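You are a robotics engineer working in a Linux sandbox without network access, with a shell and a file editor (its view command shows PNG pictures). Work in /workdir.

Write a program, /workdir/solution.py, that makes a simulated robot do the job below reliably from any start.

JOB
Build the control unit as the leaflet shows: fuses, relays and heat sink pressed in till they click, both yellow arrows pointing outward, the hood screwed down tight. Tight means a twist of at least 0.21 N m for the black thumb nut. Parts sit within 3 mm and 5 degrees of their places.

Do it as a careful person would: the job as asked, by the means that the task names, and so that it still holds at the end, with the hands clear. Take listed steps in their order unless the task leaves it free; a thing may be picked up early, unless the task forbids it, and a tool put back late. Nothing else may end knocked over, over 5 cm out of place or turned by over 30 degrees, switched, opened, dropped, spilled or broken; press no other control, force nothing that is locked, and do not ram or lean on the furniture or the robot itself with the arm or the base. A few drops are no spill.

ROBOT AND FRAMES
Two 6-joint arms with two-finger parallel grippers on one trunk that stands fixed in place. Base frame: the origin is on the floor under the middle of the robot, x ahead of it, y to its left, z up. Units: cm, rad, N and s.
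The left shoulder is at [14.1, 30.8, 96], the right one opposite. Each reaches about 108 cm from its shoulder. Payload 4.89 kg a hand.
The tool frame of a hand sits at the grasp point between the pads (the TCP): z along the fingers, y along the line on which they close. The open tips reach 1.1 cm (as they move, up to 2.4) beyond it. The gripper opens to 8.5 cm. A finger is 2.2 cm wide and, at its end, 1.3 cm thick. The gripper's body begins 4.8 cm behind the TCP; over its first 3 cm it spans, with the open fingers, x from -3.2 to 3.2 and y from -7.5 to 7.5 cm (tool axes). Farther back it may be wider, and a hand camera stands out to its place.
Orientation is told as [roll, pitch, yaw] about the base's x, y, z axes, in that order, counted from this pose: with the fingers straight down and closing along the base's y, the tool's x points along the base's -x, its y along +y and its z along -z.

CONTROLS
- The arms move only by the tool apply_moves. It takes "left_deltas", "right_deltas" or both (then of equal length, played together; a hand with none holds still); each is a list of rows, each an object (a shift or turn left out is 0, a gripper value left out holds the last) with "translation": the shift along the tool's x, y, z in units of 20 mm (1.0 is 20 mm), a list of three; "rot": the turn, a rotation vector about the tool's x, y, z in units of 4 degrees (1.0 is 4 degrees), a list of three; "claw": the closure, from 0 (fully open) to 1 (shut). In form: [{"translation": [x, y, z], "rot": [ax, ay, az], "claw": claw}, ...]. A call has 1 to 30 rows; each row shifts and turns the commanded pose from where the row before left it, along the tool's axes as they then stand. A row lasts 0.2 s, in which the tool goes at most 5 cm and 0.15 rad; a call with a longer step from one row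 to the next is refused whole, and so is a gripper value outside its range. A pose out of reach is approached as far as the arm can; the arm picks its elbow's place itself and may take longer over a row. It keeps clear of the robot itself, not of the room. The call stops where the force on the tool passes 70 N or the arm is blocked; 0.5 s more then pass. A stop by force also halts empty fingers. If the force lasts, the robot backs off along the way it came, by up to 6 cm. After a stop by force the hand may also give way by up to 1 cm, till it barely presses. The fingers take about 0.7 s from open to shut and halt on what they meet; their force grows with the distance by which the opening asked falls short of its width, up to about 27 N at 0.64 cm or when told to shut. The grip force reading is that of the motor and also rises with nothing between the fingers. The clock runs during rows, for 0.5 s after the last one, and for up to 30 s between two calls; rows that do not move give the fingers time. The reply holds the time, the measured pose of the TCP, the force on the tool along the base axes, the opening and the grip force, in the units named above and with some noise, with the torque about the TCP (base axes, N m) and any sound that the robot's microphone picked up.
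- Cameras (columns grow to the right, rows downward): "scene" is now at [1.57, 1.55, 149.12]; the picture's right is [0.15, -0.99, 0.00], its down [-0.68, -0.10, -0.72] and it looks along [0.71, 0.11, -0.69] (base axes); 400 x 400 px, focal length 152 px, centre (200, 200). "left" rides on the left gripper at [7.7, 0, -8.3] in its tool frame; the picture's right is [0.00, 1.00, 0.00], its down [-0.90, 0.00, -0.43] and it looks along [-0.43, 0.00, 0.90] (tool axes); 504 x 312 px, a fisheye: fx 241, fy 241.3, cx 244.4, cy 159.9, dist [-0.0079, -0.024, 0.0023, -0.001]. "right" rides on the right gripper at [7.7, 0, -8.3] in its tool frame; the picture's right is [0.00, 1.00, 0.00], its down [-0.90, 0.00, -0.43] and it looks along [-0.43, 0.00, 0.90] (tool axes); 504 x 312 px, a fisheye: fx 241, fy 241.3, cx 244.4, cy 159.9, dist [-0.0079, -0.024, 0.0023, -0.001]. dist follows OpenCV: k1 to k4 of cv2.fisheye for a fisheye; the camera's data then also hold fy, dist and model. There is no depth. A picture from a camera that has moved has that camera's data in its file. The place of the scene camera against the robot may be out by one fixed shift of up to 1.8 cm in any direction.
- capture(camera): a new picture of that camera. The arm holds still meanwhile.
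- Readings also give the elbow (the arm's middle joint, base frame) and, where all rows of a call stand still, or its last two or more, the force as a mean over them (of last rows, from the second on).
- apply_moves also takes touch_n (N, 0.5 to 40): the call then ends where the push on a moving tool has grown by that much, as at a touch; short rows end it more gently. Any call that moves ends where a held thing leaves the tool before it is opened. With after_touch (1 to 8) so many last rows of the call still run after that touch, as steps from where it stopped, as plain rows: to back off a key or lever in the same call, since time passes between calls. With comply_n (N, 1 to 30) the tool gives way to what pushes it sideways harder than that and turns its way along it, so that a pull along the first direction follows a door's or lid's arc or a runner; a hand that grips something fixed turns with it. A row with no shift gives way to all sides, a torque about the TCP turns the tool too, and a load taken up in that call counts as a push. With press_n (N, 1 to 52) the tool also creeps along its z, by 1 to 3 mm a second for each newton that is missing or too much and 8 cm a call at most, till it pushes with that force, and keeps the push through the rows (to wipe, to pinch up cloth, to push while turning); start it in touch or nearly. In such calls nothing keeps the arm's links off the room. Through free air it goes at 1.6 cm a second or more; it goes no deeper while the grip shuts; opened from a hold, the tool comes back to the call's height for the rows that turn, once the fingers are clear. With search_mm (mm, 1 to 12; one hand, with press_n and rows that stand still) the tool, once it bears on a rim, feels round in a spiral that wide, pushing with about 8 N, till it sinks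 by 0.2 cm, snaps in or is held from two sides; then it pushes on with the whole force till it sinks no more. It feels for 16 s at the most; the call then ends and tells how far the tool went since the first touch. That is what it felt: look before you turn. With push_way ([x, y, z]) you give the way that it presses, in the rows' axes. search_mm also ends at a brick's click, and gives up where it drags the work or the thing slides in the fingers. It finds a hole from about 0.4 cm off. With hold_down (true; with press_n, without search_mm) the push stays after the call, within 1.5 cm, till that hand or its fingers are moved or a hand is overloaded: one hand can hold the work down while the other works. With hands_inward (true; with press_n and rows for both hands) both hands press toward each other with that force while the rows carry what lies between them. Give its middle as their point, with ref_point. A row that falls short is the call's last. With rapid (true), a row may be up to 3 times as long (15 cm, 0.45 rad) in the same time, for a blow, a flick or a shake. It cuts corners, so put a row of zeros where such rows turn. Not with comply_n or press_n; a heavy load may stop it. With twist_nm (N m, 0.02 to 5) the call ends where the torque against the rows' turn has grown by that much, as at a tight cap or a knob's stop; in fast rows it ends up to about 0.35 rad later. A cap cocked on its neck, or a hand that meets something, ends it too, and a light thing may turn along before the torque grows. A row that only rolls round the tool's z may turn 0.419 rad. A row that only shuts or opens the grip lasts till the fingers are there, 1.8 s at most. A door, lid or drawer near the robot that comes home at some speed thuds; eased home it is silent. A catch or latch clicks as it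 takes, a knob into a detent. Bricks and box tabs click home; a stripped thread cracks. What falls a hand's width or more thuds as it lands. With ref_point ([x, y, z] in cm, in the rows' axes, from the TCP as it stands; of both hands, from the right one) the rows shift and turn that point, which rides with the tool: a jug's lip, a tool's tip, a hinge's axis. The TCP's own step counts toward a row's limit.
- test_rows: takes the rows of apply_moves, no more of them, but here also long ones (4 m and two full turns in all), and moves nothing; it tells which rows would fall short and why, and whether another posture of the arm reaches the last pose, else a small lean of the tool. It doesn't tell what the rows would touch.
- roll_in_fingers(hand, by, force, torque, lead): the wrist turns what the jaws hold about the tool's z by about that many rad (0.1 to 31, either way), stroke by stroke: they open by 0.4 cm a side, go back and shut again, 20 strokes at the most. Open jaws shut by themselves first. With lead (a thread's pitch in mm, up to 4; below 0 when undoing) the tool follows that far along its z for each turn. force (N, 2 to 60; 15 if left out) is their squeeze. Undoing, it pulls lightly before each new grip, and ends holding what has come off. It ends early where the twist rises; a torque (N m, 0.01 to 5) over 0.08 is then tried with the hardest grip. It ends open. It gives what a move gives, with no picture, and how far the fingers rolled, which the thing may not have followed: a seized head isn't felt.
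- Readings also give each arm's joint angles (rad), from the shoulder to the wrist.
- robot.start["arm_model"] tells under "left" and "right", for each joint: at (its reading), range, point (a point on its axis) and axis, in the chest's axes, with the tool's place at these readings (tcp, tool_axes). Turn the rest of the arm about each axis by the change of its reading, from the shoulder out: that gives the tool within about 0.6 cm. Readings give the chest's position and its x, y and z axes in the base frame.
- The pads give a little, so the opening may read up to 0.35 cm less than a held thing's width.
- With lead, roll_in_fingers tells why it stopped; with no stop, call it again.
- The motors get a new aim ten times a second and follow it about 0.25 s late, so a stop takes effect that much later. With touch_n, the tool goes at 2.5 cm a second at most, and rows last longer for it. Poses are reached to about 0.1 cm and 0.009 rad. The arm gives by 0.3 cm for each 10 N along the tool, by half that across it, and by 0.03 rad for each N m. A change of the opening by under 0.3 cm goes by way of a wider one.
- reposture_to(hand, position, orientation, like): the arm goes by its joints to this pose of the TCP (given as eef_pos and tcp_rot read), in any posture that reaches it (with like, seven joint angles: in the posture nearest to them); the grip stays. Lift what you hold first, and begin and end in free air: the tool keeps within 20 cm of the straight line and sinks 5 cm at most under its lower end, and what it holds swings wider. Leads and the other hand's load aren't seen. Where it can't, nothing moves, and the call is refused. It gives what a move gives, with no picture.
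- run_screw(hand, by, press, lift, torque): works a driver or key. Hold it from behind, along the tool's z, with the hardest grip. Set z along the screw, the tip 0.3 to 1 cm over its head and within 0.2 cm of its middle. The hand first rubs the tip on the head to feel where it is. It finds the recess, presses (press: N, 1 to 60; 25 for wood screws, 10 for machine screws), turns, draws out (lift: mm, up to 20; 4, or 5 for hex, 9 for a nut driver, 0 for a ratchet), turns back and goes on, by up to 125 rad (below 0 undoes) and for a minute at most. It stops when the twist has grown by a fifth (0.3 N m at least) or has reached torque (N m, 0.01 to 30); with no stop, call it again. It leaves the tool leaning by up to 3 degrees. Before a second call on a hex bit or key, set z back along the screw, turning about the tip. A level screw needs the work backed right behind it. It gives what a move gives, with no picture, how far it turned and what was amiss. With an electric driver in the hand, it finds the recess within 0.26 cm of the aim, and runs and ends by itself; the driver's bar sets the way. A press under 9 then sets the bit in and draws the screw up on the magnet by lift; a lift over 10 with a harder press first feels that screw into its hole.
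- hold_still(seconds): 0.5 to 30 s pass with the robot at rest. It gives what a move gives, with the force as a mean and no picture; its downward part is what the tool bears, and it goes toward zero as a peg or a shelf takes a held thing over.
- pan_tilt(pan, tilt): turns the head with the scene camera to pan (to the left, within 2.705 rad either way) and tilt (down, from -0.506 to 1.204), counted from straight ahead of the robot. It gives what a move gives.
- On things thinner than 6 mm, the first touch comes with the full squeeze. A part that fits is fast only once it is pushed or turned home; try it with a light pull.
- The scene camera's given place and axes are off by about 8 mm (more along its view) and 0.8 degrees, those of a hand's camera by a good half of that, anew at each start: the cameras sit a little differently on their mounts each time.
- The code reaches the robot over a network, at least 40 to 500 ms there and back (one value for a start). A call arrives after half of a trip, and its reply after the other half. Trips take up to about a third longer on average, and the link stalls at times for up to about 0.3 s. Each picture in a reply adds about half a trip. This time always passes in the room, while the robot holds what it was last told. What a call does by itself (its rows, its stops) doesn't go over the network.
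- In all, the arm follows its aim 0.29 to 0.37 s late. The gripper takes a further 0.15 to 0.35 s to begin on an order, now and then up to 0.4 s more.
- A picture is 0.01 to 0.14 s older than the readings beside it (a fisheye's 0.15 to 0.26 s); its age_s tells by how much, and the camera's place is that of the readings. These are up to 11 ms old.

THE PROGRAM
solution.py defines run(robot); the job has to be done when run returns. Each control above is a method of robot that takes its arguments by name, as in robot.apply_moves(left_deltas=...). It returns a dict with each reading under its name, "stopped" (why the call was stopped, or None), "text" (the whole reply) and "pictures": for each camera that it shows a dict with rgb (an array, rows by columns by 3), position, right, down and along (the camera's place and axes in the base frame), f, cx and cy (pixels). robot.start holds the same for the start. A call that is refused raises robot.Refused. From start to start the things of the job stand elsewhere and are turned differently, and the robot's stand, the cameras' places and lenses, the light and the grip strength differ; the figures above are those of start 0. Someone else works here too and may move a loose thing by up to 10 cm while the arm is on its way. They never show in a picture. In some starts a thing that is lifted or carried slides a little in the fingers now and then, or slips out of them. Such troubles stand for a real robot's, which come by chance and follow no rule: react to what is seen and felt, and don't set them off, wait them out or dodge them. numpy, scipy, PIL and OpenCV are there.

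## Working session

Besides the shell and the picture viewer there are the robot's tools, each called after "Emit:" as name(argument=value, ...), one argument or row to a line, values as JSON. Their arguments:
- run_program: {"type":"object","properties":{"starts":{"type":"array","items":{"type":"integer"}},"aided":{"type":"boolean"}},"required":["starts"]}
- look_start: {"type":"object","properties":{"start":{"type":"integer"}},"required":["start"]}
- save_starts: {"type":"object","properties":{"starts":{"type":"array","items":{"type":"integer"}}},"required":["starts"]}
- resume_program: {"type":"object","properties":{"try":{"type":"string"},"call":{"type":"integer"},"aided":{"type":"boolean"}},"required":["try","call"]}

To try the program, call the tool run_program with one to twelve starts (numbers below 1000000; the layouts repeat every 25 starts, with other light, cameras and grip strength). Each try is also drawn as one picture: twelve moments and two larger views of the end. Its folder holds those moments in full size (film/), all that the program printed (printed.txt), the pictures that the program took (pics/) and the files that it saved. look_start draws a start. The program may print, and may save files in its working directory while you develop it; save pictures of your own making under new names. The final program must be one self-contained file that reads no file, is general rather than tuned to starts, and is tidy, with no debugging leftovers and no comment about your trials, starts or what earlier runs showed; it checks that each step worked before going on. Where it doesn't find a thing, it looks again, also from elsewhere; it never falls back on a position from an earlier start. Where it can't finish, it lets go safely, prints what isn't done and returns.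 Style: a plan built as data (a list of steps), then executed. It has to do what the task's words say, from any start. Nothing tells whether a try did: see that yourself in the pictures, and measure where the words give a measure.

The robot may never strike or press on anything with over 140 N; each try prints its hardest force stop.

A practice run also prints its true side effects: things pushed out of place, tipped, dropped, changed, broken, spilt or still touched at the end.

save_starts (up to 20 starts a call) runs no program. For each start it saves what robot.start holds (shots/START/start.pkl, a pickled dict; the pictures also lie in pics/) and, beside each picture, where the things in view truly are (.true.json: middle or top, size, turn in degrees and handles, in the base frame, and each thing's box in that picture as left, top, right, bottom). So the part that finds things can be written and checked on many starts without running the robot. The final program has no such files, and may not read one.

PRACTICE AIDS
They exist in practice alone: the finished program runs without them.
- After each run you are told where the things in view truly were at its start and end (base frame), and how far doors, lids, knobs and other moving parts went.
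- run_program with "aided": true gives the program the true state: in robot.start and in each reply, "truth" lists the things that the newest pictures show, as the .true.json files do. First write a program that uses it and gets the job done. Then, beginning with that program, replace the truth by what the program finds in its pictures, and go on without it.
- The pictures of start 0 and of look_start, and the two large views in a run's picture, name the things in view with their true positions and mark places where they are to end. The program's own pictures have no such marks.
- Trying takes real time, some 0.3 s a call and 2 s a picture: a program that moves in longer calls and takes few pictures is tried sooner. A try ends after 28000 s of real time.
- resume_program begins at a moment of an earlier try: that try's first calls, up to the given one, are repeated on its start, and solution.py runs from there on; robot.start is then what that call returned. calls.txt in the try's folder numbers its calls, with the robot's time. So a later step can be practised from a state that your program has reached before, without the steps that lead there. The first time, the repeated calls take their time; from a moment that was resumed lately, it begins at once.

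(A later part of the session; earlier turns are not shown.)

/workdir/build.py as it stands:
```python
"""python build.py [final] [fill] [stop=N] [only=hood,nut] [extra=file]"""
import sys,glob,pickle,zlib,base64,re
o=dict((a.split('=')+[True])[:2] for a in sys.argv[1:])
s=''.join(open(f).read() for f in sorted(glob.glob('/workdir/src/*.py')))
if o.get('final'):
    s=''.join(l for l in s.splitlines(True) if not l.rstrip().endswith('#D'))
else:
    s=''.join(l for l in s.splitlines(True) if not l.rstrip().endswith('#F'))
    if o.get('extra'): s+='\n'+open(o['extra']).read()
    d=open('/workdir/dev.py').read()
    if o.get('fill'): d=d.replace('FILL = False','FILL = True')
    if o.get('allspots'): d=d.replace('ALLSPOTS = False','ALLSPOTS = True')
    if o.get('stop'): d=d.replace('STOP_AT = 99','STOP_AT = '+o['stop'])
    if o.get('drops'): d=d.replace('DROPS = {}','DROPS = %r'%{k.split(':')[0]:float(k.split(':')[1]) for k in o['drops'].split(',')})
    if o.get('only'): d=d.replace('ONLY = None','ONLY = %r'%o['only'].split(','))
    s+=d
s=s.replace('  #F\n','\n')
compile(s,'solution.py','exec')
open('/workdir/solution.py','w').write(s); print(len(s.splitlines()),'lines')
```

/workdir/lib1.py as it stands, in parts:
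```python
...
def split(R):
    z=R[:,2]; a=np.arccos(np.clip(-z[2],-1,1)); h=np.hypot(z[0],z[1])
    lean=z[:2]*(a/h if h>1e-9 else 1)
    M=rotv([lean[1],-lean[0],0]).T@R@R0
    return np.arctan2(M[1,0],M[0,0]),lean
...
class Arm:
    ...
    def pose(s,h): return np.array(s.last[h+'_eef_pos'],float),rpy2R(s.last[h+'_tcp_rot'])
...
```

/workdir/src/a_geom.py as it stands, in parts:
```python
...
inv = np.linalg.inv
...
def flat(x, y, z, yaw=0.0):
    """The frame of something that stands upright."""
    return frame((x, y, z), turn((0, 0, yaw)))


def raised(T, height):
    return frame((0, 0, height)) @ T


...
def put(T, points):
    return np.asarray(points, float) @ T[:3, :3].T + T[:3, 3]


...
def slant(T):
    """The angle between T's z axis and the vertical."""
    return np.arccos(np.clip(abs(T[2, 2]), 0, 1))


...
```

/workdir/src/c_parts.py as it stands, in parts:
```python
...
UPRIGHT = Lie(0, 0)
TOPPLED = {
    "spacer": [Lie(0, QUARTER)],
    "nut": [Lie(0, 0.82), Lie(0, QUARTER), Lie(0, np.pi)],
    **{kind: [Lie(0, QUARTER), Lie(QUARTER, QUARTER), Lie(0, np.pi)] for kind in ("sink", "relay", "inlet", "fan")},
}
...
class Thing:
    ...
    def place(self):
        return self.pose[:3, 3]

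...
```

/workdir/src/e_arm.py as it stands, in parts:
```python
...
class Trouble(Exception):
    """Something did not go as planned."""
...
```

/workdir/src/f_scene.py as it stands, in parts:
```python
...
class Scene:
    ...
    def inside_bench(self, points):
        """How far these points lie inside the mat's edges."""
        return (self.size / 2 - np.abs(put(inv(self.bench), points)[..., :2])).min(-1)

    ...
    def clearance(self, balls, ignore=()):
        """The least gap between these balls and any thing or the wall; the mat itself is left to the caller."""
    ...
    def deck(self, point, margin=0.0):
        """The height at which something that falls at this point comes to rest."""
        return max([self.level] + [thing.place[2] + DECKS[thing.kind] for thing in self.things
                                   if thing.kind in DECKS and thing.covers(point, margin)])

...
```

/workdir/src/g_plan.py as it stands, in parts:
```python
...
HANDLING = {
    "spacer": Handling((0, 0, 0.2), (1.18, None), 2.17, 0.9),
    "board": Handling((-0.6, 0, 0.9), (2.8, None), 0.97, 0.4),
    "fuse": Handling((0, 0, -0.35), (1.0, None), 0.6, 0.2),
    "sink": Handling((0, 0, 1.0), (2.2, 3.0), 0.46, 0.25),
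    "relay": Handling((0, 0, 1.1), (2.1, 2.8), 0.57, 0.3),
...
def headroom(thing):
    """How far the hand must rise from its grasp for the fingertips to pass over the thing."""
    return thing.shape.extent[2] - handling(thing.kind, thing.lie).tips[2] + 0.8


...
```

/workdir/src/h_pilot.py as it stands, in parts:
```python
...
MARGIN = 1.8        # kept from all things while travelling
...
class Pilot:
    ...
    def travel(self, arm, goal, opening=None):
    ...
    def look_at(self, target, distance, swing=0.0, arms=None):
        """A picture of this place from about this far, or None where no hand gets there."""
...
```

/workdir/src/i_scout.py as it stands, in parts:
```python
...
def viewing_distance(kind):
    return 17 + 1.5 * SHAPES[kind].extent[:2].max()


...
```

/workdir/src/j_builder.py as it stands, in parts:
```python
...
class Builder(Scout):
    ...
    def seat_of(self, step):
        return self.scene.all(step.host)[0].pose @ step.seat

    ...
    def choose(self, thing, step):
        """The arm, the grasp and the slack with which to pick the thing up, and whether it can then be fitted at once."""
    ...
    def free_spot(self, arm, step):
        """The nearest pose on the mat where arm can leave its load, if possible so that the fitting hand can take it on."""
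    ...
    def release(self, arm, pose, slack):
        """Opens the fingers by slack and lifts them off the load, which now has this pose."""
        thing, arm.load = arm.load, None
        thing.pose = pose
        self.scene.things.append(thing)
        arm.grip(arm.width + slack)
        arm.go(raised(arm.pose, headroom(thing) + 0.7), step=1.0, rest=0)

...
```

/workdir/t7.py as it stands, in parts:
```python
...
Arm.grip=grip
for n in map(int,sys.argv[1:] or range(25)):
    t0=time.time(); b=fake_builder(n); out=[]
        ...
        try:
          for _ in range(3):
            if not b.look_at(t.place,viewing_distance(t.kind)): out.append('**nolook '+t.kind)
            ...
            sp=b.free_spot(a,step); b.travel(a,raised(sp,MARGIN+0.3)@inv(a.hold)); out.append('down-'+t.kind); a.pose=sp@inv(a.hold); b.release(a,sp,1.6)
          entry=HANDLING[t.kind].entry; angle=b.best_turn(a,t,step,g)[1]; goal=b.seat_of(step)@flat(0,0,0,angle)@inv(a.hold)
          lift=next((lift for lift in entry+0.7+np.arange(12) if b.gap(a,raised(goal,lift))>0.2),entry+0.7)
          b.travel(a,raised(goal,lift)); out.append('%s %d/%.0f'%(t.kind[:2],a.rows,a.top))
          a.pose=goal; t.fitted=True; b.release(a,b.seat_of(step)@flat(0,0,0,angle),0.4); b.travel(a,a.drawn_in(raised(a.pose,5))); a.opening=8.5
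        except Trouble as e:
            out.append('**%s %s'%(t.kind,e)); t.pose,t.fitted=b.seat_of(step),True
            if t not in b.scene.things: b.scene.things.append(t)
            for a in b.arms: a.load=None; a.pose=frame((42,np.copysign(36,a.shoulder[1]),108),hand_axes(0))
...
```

```bash
cd /workdir; python - <<'E'
s=open('t7.py').read()
i=s.index("          for _ in range(3):"); j=s.index("          entry=HANDLING")
s=s[:i]+'''          if FALL and t.kind in FALL:
            b.scene.things.remove(t); seat=b.seat_of(step)[:3,3]; start=t.place
            lies=[UPRIGHT]+TOPPLED.get(t.kind,[]); t=Thing(t.kind,np.eye(4),lies[rng.integers(len(lies))])
            for _ in range(200):
                p=start+(seat-start)*rng.random()+rng.normal(0,2,3); t.pose=flat(*p[:2],b.scene.deck(p)-t.shape.bottom,rng.uniform(0,6.3))
                balls=np.c_[put(raised(t.pose,0.1),t.shape.balls[:,:3]),t.shape.balls[:,3]]
                if b.scene.clearance(balls)>0 and b.scene.inside_bench(p)>1: break
            b.scene.things.append(t); out.append('[%s %.1f z%.1f]'%(t.kind,t.lie.tip,t.place[2]-74))
          for _ in range(6):
            if not b.look_at(t.place,viewing_distance(t.kind)): out.append('**nolook '+t.kind)
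            a,g,slack,ready=b.choose(t,step)
            b.travel(a,raised(t.pose@g.tool,headroom(t)),g.width+1.3*slack)
            a.load,a.hold,a.width,a.opening=t,inv(g.tool),g.width,g.width; b.scene.things.remove(t); a.pose=raised(t.pose@g.tool,MARGIN+0.3)
            if ready: break
            if g.next_lie: a.hold=a.hold@g.next_frame; t=a.load=Thing(t.kind,a.load_pose,g.next_lie)
            sp=b.free_spot(a,step); b.travel(a,raised(sp,MARGIN+0.3)@inv(a.hold)); out.append(('right-' if g.next_lie else 'down-')+t.kind[:3]+('!' if slack<1 else '')); a.pose=sp@inv(a.hold); b.release(a,sp,1.6)
          else: raise Trouble('rounds')
'''+s[j:]
s=s.replace("for n in map(int,sys.argv[1:] or range(25)):","FALL=os.environ.get('FALL','').split(); rng=np.random.default_rng(int(os.environ.get('SEED',0)))\nfor n in map(int,sys.argv[1:] or range(25)):")
s=s.replace("out.append('%s %d/%.0f'%(t.kind[:2],a.rows,a.top))","out.append('%s%s'%(t.kind[:2],'%.1f'%slant(g.tool) if t.kind=='hood' else ''))")
s=s.replace("t.pose,t.fitted=b.seat_of(step),True\n            if t not in b.scene.things: b.scene.things.append(t)","b.scene.things=[u for u in b.scene.things if u is not t]; t=Thing(t.kind,b.seat_of(step)); t.fitted=True; b.scene.things.append(t)")
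open('t7.py','w').write(s)
E
export OMP_NUM_THREADS=1; (python t7.py > /tmp/o1 2>&1 &  FALL="spacer fuse nut relay fan" python t7.py 0 1 2 3 4 5 6 7 8 9 10 14 21 > /tmp/o2 2>&1; wait); cat /tmp/o1 /tmp/o2
```

```text
0 left 12s sp sp sp bo fu fu si re re in down-fan fa ho0.3 nu nu
1 left 14s sp sp sp sp bo fu fu si down-rel re re in fa ho0.5 nu nu
2 right 13s sp sp sp sp bo fu fu si re in fa ho0.4 nu down-nut nu
3 left 12s sp sp bo fu fu si down-rel re re in fa ho0.4 nu nu
4 left 11s sp sp bo fu fu si re re in fa ho0.3 nu nu
5 left 16s sp sp sp sp bo fu fu si re re down-inl in fa ho0.3 nu nu
6 left 10s sp sp bo fu fu si re re down-inl in fa ho0.5 down-nut nu nu
7 left 14s sp down-spa sp sp bo fu fu si down-rel re re in fa ho0.4 down-nut nu nu
8 left 13s sp bo fu fu si re down-rel re in fa ho0.5 nu nu
9 right 14s sp sp sp bo fu fu si re re in down-fan fa ho0.6 nu down-nut nu
10 right 9s sp sp sp bo fu fu si re re in fa ho0.4 nu
11 right 9s sp sp bo fu fu si re re in down-fan fa ho0.5 nu nu
12 left 10s sp sp sp bo fu fu si re down-rel re in down-fan fa ho0.3 nu nu
13 left 9s sp sp bo fu fu si re re in fa ho0.3 nu nu
14 right 12s sp sp sp sp bo fu fu si re re in fa ho0.4 down-nut nu down-nut nu
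15 left 9s sp sp bo fu fu si re re down-inl in fa ho0.4 nu nu
16 right 7s sp sp sp bo fu fu si re re in fa ho0.4 down-nut nu
17 left 7s sp sp sp bo fu si re re in fa ho0.0 nu nu
18 right 9s sp sp sp bo fu fu si re re down-inl in down-fan fa ho0.8 nu nu
19 left 9s sp sp sp bo fu fu si down-rel re in fa ho0.5 nu down-nut nu
20 left 9s sp sp sp bo fu fu si re re down-inl in fa ho0.6 nu
21 right 11s sp sp sp sp bo fu fu si re re in fa ho0.7 down-nut nu nu
22 left 11s sp bo fu fu si re down-inl in fa ho0.5 nu down-nut nu
23 left 8s sp bo fu fu down-rel re re in fa ho0.5 nu nu
24 left 9s bo fu fu si re in fa ho0.3 nu nu
0 left 18s [spacer 1.6 z0.0] right-spa sp [spacer 1.6 z0.6] right-spa sp [spacer 1.6 z0.0] right-spa sp bo [fuse 0.0 z2.5] fu [fuse 0.0 z0.5] fu si [relay 0.0 z0.0] re [relay 3.1 z0.0] right-rel right-rel re in [fan 3.1 z0.0] right-fan right-fan fa ho0.3 [nut 0.8 z6.4] down-nut right-nut nu [nut 1.6 z0.0] right-nut nu
1 left 19s [spacer 0.0 z0.6] sp [spacer 0.0 z0.6] sp [spacer 1.6 z0.0] right-spa sp [spacer 1.6 z0.0] down-spa right-spa sp bo [fuse 0.0 z0.5] fu [fuse 0.0 z0.5] fu si [relay 0.0 z0.0] re [relay 1.6 z0.0] right-rel re in [fan 3.1 z0.0] right-fan right-fan fa ho0.5 [nut 0.8 z0.0] right-nut nu [nut 0.0 z0.0] nu
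2 right 24s [spacer 0.0 z0.6] sp [spacer 0.0 z0.6] sp [spacer 1.6 z0.0] down-spa right-spa sp [spacer 1.6 z0.0] right-spa sp bo [fuse 0.0 z0.7] fu [fuse 0.0 z1.1] down-fus fu si [relay 3.1 z0.2] right-rel right-rel re in [fan 1.6 z0.0] down-fan right-fan fa ho0.4 [nut 0.8 z6.4] right-nut nu [nut 0.0 z0.0] nu
3 left 18s [spacer 1.6 z0.0] right-spa sp [spacer 1.6 z0.6] right-spa sp bo [fuse 0.0 z0.5] fu [fuse 0.0 z0.5] fu si [relay 0.0 z0.0] re [relay 3.1 z0.0] down-rel right-rel right-rel re in [fan 0.0 z0.0] fa ho0.4 [nut 1.6 z0.0] right-nut nu [nut 1.6 z0.0] right-nut nu
4 left 19s [spacer 0.0 z0.0] sp [spacer 0.0 z0.0] sp bo [fuse 0.0 z0.5] fu [fuse 0.0 z0.5] fu si [relay 3.1 z0.0] right-rel right-rel re [relay 0.0 z0.0] re in [fan 1.6 z0.0] right-fan fa ho0.3 [nut 3.1 z0.0] right-nut right-nut nu [nut 1.6 z6.4] down-nut right-nut nu
5 left 21s [spacer 1.6 z0.6] down-spa right-spa sp [spacer 1.6 z0.0] right-spa sp [spacer 0.0 z0.0] sp [spacer 1.6 z0.0] down-spa right-spa sp bo [fuse 0.0 z0.5] fu [fuse 0.0 z2.5] fu si [relay 1.6 z0.0] down-rel right-rel re [relay 1.6 z0.0] right-rel re down-inl in [fan 0.0 z0.0] fa ho0.3 [nut 3.1 z0.0] right-nut right-nut nu [nut 0.8 z6.4] down-nut right-nut nu
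6 left 23s [spacer 1.6 z0.0] right-spa sp [spacer 1.6 z0.0] right-spa sp bo [fuse 0.0 z0.5] fu [fuse 0.0 z0.5] fu si [relay 1.6 z0.0] right-rel re [relay 1.6 z0.0] down-rel right-rel re down-inl in [fan 3.1 z0.0] down-fan right-fan right-fan fa ho0.5 [nut 1.6 z0.0] down-nut right-nut nu [nut 0.8 z0.0] right-nut nu
7 left 19s [spacer 0.0 z0.6] sp [spacer 1.6 z0.0] down-spa right-spa sp [spacer 0.0 z0.6] sp bo [fuse 0.0 z0.5] fu [fuse 0.0 z2.5] **fuse the fuse is out of reach si [relay 3.1 z0.0] down-rel right-rel right-rel re [relay 1.6 z0.0] right-rel re in [fan 1.6 z0.0] right-fan fa ho0.4 [nut 3.1 z0.0] right-nut right-nut nu [nut 0.0 z0.0] nu
8 left 13s [spacer 0.0 z0.6] sp bo [fuse 0.0 z1.1] down-fus fu [fuse 0.0 z0.5] fu si [relay 3.1 z0.0] right-rel right-rel re [relay 0.0 z0.0] re in [fan 1.6 z0.0] down-fan right-fan fa ho0.5 [nut 1.6 z6.4] right-nut nu [nut 0.0 z6.4] nu
9 right 18s [spacer 0.0 z0.0] sp [spacer 1.6 z0.0] right-spa sp [spacer 0.0 z0.0] sp bo [fuse 0.0 z0.5] fu [fuse 0.0 z0.5] fu si [relay 3.1 z0.0] right-rel right-rel re [relay 1.6 z0.0] right-rel re in [fan 3.1 z0.0] down-fan right-fan right-fan fa ho0.6 [nut 0.8 z6.4] right-nut nu [nut 1.6 z0.0] down-nut right-nut nu
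10 right 10s [spacer 1.6 z0.6] down-spa right-spa sp [spacer 0.0 z0.6] sp [spacer 1.6 z0.0] right-spa sp bo [fuse 0.0 z0.5] fu [fuse 0.0 z0.5] fu si [relay 0.0 z0.0] re [relay 0.0 z0.0] re in [fan 1.6 z0.0] down-fan right-fan fa ho0.4 [nut 0.8 z0.0] right-nut nu
14 right 14s [spacer 1.6 z0.6] right-spa sp [spacer 0.0 z0.6] sp [spacer 0.0 z0.0] sp [spacer 1.6 z0.0] right-spa sp bo [fuse 0.0 z0.5] fu [fuse 0.0 z0.5] fu si [relay 1.6 z0.0] right-rel re [relay 0.0 z0.0] re in [fan 0.0 z0.0] fa ho0.4 [nut 1.6 z6.4] down-nut right-nut nu [nut 1.6 z0.0] down-nut right-nut nu
21 right 15s [spacer 0.0 z0.6] sp [spacer 1.6 z0.0] right-spa sp [spacer 0.0 z0.0] sp [spacer 0.0 z0.0] sp bo [fuse 0.0 z0.5] fu [fuse 0.0 z0.7] fu si [relay 1.6 z0.0] down-rel right-rel re [relay 0.0 z0.0] re in [fan 0.0 z0.0] down-fan fa ho0.7 [nut 3.1 z0.0] right-nut right-nut nu [nut 3.1 z6.4] right-nut right-nut nu
```

```bash
cd /workdir; python build.py stop=4 drops=spacer:1
```

```text
1987 lines
```

Emit:
run_program(
  starts=[100,102,103,114],
  aided=true,
)

```text
start 100: the program ran to its end; ended at 2667 s after 1051 calls; force stops 0; side effects: unit spacer on the floor; picture: runs/020_start100/film.png
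truly, at the start (base frame, cm): control board middle [69.8, 59.3, 75.4], turned -97.0 degrees; white spacer middle [95.2, 61.9, 74.6], turned 132.0 degrees; white spacer middle [63.1, 30.8, 74.6], turned -152.0 degrees; white spacer middle [69.1, 4.0, 74.6], turned -19.0 degrees; cooling fan middle [94.8, 14.2, 76.5], turned -135.0 degrees; mains inlet middle [72.5, -6.0, 75.6], turned 159.0 degrees; clear hood middle [92.1, -0.2, 78.7], turned 3.0 degrees; cartridge fuse middle [88.3, 38.5, 75.3], turned -62.0 degrees; cartridge fuse middle [92.6, 40.7, 75.3], turned -62.0 degrees; plug-in relay middle [68.5, 46.6, 75.2], turned -58.0 degrees; plug-in relay middle [86.5, 60.1, 75.2], turned -119.0 degrees; heat sink middle [80.0, 57.9, 75.2], turned 130.0 degrees; black thumb nut middle [70.6, 12.3, 74.9], turned 65.0 degrees; black thumb nut middle [72.5, -13.0, 74.9], turned -89.0 degrees; steel chassis middle [74.7, 31.0, 77.9], turned -90.0 degrees
truly, at the end (base frame, cm): control board middle [69.8, 59.3, 75.4], turned -97.0 degrees; white spacer middle [70.7, 25.0, 75.3], turned 166.0 degrees; white spacer middle [70.7, 37.0, 75.3], turned 69.0 degrees; cooling fan middle [94.8, 14.2, 76.5], turned -135.0 degrees; mains inlet middle [72.5, -6.0, 75.6], turned 159.0 degrees; clear hood middle [92.1, -0.2, 78.7], turned 3.0 degrees; cartridge fuse middle [88.3, 38.5, 75.3], turned -62.0 degrees; cartridge fuse middle [92.6, 40.7, 75.3], turned -62.0 degrees; plug-in relay middle [68.5, 46.6, 75.2], turned -58.0 degrees; plug-in relay middle [86.5, 60.1, 75.2], turned -119.0 degrees; heat sink middle [80.0, 57.9, 75.2], turned 130.0 degrees; black thumb nut middle [70.6, 12.3, 74.9], turned 65.0 degrees; black thumb nut middle [72.5, -13.0, 74.9], turned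 -89.0 degrees; blue power relay middle [69.0, -56.6, 76.7], turned 180.0 degrees
Stopped: no spacer is in sight.
Not fitted: spacer, board, fuse, fuse, sink, relay, relay, inlet, fan, hood, nut, nut.
|spa TROUBLE(DROP spacer) EXAM() EXAM() EXAM() EXAM() EXAM() EXAM() EXAM() EXAM() fell [-6.  -3.9  4.2] tilt 0 t0.03 |spa EXAM() EXAM() EXAM() EXAM() EXAM() EXAM() EXAM() EXAM() down EXAM() EXAM() EXAM() EXAM() EXAM() EXAM() EXAM() TROUBLE(DROP spacer) fell [-16.6  17.6   0.6] tilt 90 EXAM(0.35/1.6/0.34) touch0.18 TROUBLE(fingers did not close on spacer) EXAM(0.36/1.6/0.00) RIGHT0.79 down EXAM(0.55/0.0/0.00) t0.23 |spa EXAM() EXAM() EXAM() EXAM() EXAM() EXAM() EXAM() EXAM() EXAM() EXAM() EXAM() EXAM() TROUBLE(DROP spacer) fell [-17.1  15.5   0.6] tilt 90 EXAM(0.33/1.6/0.00) RIGHT-0.91 down EXAM(0.55/0.0/0.00) t0.08 |spa EXAM() EXAM() EXAM() EXAM() EXAM() EXAM() EXAM() EXAM() EXAM() EXAM() EXAM() TROUBLE(no spacer is in sight)
real 2333 s, cpu 840 s, calls 1048, pictures 461, clock 2667.3

start 102: the program ran to its end; ended at 997 s after 428 calls; force stops 0; side effects: none; picture: runs/020_start102/film.png
truly, at the start (base frame, cm): control board middle [48.5, -20.5, 75.4], turned 169.0 degrees; white spacer middle [54.6, -8.8, 74.6], turned 32.0 degrees; white spacer middle [92.7, -59.3, 74.6], turned -5.0 degrees; white spacer middle [89.9, -44.0, 74.6], turned 98.0 degrees; cooling fan middle [91.5, -29.9, 76.5], turned 60.0 degrees; mains inlet middle [87.0, -53.1, 75.6], turned 172.0 degrees; clear hood middle [105.5, -43.2, 78.7], turned -39.0 degrees; cartridge fuse middle [69.5, -16.9, 75.3], turned -38.0 degrees; cartridge fuse middle [72.4, -13.1, 75.3], turned -38.0 degrees; plug-in relay middle [73.4, -4.1, 75.2], turned 100.0 degrees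; plug-in relay middle [93.9, -21.3, 75.2], turned 122.0 degrees; heat sink middle [63.5, -22.5, 75.2], turned 76.0 degrees; black thumb nut middle [91.0, -67.4, 74.9], turned 118.0 degrees; black thumb nut middle [98.8, -75.9, 74.9], turned 130.0 degrees; fuse rest middle [70.9, -15.1, 74.6], turned -38.0 degrees; steel chassis middle [73.3, -38.4, 77.9], turned -45.0 degrees
truly, at the end (base frame, cm): 
|spa TROUBLE(DROP spacer) fell [-7.9  3.6  1.2] tilt 90 EXAM(0.38/1.6/0.00) down EXAM(0.37/1.6/0.00) RIGHT-0.91 down EXAM(0.56/0.0/0.00) t1.02 p0.06 |spa TROUBLE(DROP spacer) fell [29.1 -1.8  0.5] tilt 90 EXAM(0.39/1.6/0.00) RIGHT0.79 down EXAM(0.58/0.0/0.00) t0.08 |spa TROUBLE(DROP spacer) fell [-2.3 12.   0.5] tilt 90 EXAM(0.39/1.6/0.33) TROUBLE(fingers did not close on spacer) EXAM(0.33/1.6/0.00) RIGHT0.79 down EXAM(0.55/0.0/0.00) t2.06 p0.69 p0.08 |spa TROUBLE(DROP spacer) fell [-33.4   4.8   0.5] tilt 90 EXAM(0.42/1.6/0.33) TROUBLE(fingers did not close on spacer) EXAM() EXAM(0.33/1.6/0.00) RIGHT-0.91 down EXAM(0.60/0.0/0.00) TROUBLE(spacer has slipped out) fell [-31.    4.2   0.5] tilt 90 EXAM(0.31/1.6/0.00) RIGHT-0.91 down EXAM(0.57/0.0/0.00) t0.06 |boa
real 743 s, cpu 156 s, calls 424, pictures 130, clock 997.1

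start 103: the program ran to its end; ended at 1586 s after 562 calls; force stops 0; side effects: none; picture: runs/020_start103/film.png
truly, at the start (base frame, cm): control board middle [70.4, 64.7, 75.4], turned -119.0 degrees; white spacer middle [75.9, 8.2, 74.6], turned 168.0 degrees; white spacer middle [69.1, 43.0, 74.6], turned 54.0 degrees; white spacer middle [63.3, 46.5, 74.6], turned 45.0 degrees; cooling fan middle [64.8, -10.0, 76.5], turned -73.0 degrees; mains inlet middle [72.8, -4.7, 75.6], turned -112.0 degrees; clear hood middle [91.2, -6.8, 78.7], turned -96.0 degrees; cartridge fuse middle [81.4, 47.3, 75.3], turned -106.0 degrees; cartridge fuse middle [86.0, 46.0, 75.3], turned -106.0 degrees; plug-in relay middle [87.8, 33.5, 75.2], turned -169.0 degrees; heat sink middle [81.8, 56.4, 75.2], turned -179.0 degrees; black thumb nut middle [69.7, 0.4, 74.9], turned -175.0 degrees; black thumb nut middle [87.5, 9.1, 74.9], turned -162.0 degrees; steel chassis middle [74.7, 26.0, 77.9], turned -90.0 degrees
truly, at the end (base frame, cm): control board middle [70.4, 64.7, 75.4], turned -119.0 degrees; white spacer middle [72.3, 31.2, 75.3], turned 28.0 degrees; white spacer middle [70.7, 20.1, 75.3], turned -173.0 degrees; white spacer middle [70.7, 32.0, 75.3], turned 51.0 degrees; white spacer middle [78.6, 20.0, 75.3], turned -31.0 degrees; cooling fan middle [64.8, -10.0, 76.5], turned -73.0 degrees; mains inlet middle [72.8, -4.7, 75.6], turned -112.0 degrees; clear hood middle [91.2, -6.8, 78.7], turned -96.0 degrees; cartridge fuse middle [81.4, 47.3, 75.3], turned -106.0 degrees; cartridge fuse middle [86.0, 46.0, 75.3], turned -106.0 degrees; plug-in relay middle [97.1, 58.7, 75.2], turned 47.0 degrees; plug-in relay middle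 [87.8, 33.5, 75.2], turned -169.0 degrees; heat sink middle [81.8, 56.4, 75.2], turned -179.0 degrees; black thumb nut middle [69.7, 0.4, 74.9], turned -175.0 degrees; black thumb nut middle [87.5, 9.1, 74.9], turned -162.0 degrees; blue power relay middle [69.0, -61.6, 76.7], turned 180.0 degrees
Stopped: the fingers did not close on the spacer.
Not fitted: spacer, board, fuse, fuse, sink, relay, relay, inlet, fan, hood, nut, nut.
|spa TROUBLE(DROP spacer) fell [ -5.5 -14.2   0.6] tilt 0 EXAM(0.58/0.0/0.00) t0.09 |spa TROUBLE(DROP spacer) fell [17.9  0.2  0.6] tilt 90 EXAM(0.30/1.6/0.00) RIGHT-0.91 down EXAM(0.58/0.0/0.00) t0.08 |spa TROUBLE(DROP spacer) fell [-5.2 -2.5  1.3] tilt 90 EXAM() EXAM() EXAM() EXAM() EXAM() EXAM() t0.09 |spa EXAM(0.37/1.6/0.14) touch0.81 TROUBLE(fingers met something above spac) EXAM() EXAM() EXAM() EXAM() EXAM(0.31/1.6/0.18) touch0.83 TROUBLE(fingers met something above spac) EXAM(0.35/1.6/0.15) touch0.75 TROUBLE(fingers met something above spac) EXAM(0.31/1.6/0.15) TROUBLE(spacer is not where it was) EXAM(0.30/1.6/0.15) TROUBLE(spacer is not where it was) EXAM(0.28/1.6/0.00) TROUBLE(spacer is not where it was) EXAM(0.35/1.6/0.21) touch0.72 TROUBLE(fingers met something above spac) EXAM(0.30/1.6/0.17) TROUBLE(fingers did not close on spacer)
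real 1163 s, cpu 361 s, calls 559, pictures 213, clock 1585.4

start 114: the program ran to its end; ended at 1205 s after 466 calls; force stops 0; side effects: none; picture: runs/020_start114/film.png
truly, at the start (base frame, cm): control board middle [69.5, 5.0, 75.4], turned 10.0 degrees; white spacer middle [71.3, -49.8, 74.6], turned -60.0 degrees; white spacer middle [55.4, -23.0, 74.6], turned 26.0 degrees; white spacer middle [72.7, -13.2, 74.6], turned 155.0 degrees; cooling fan middle [76.2, -56.1, 76.5], turned -133.0 degrees; mains inlet middle [91.0, -67.6, 75.6], turned 124.0 degrees; clear hood middle [105.7, -46.4, 78.7], turned -52.0 degrees; cartridge fuse middle [62.1, -13.0, 75.3], turned -45.0 degrees; cartridge fuse middle [65.5, -9.5, 75.3], turned -45.0 degrees; plug-in relay middle [82.2, -15.9, 75.2], turned 142.0 degrees; plug-in relay middle [84.7, -30.5, 75.2], turned 5.0 degrees; heat sink middle [77.3, -24.1, 75.2], turned 73.0 degrees; black thumb nut middle [108.9, -67.1, 74.9], turned 49.0 degrees; black thumb nut middle [104.3, -63.6, 74.9], turned -124.0 degrees; fuse rest middle [63.7, -11.3, 74.6], turned -45.0 degrees; steel chassis middle [73.3, -38.4, 77.9], turned -45.0 degrees
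truly, at the end (base frame, cm): control board middle [69.5, 5.0, 75.4], turned 10.0 degrees; white spacer middle [66.9, -36.9, 75.3], turned -44.0 degrees; white spacer middle [80.9, -40.3, 75.3], turned 6.0 degrees; white spacer middle [75.0, -45.8, 75.3], turned -13.0 degrees; white spacer middle [72.8, -31.5, 75.3], turned -14.0 degrees; cooling fan middle [76.2, -56.1, 76.5], turned -133.0 degrees; mains inlet middle [91.0, -67.6, 75.6], turned 124.0 degrees; clear hood middle [107.4, -51.8, 78.7], turned -53.0 degrees; cartridge fuse middle [62.1, -13.0, 75.3], turned -45.0 degrees; cartridge fuse middle [65.5, -9.5, 75.3], turned -45.0 degrees; plug-in relay middle [82.2, -15.9, 75.2], turned 142.0 degrees; plug-in relay middle [84.7, -30.5, 75.2], turned 5.0 degrees; heat sink middle [77.3, -24.1, 75.2], turned 73.0 degrees; steel chassis middle [73.9, -38.6, 77.9], turned -48.0 degrees; fuse rest middle [63.7, -11.3, 74.6], turned -45.0 degrees; leaflet middle [101.0, -8.4, 87.3], turned -49.0 degrees
|spa TROUBLE(DROP spacer) fell [-6.9 -0.8  1.1] tilt 90 EXAM(0.33/1.6/0.00) RIGHT-1.05 down EXAM(0.55/0.0/0.00) t0.08 |spa TROUBLE(DROP spacer) fell [10.7  5.9  1.1] tilt 90 EXAM(0.29/1.6/0.00) RIGHT-0.91 down EXAM(0.52/0.0/0.00) t2.03 p0.06 |spa TROUBLE(DROP spacer) EXAM() EXAM() EXAM() EXAM() EXAM() EXAM() EXAM() t0.07 |spa EXAM(0.33/1.6/0.00) fell [-5.8  5.1  3.2] tilt 90 down EXAM(0.28/1.6/0.00) RIGHT-0.91 down EXAM(0.55/0.0/0.00) TROUBLE(DROP spacer) EXAM() EXAM(0.35/1.6/0.00) RIGHT-0.91 down EXAM(0.51/0.0/0.00) fell [-6.1  4.1  3.8] tilt 0 t0.06 |boa
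real 937 s, cpu 269 s, calls 462, pictures 165, clock 1204.2
```

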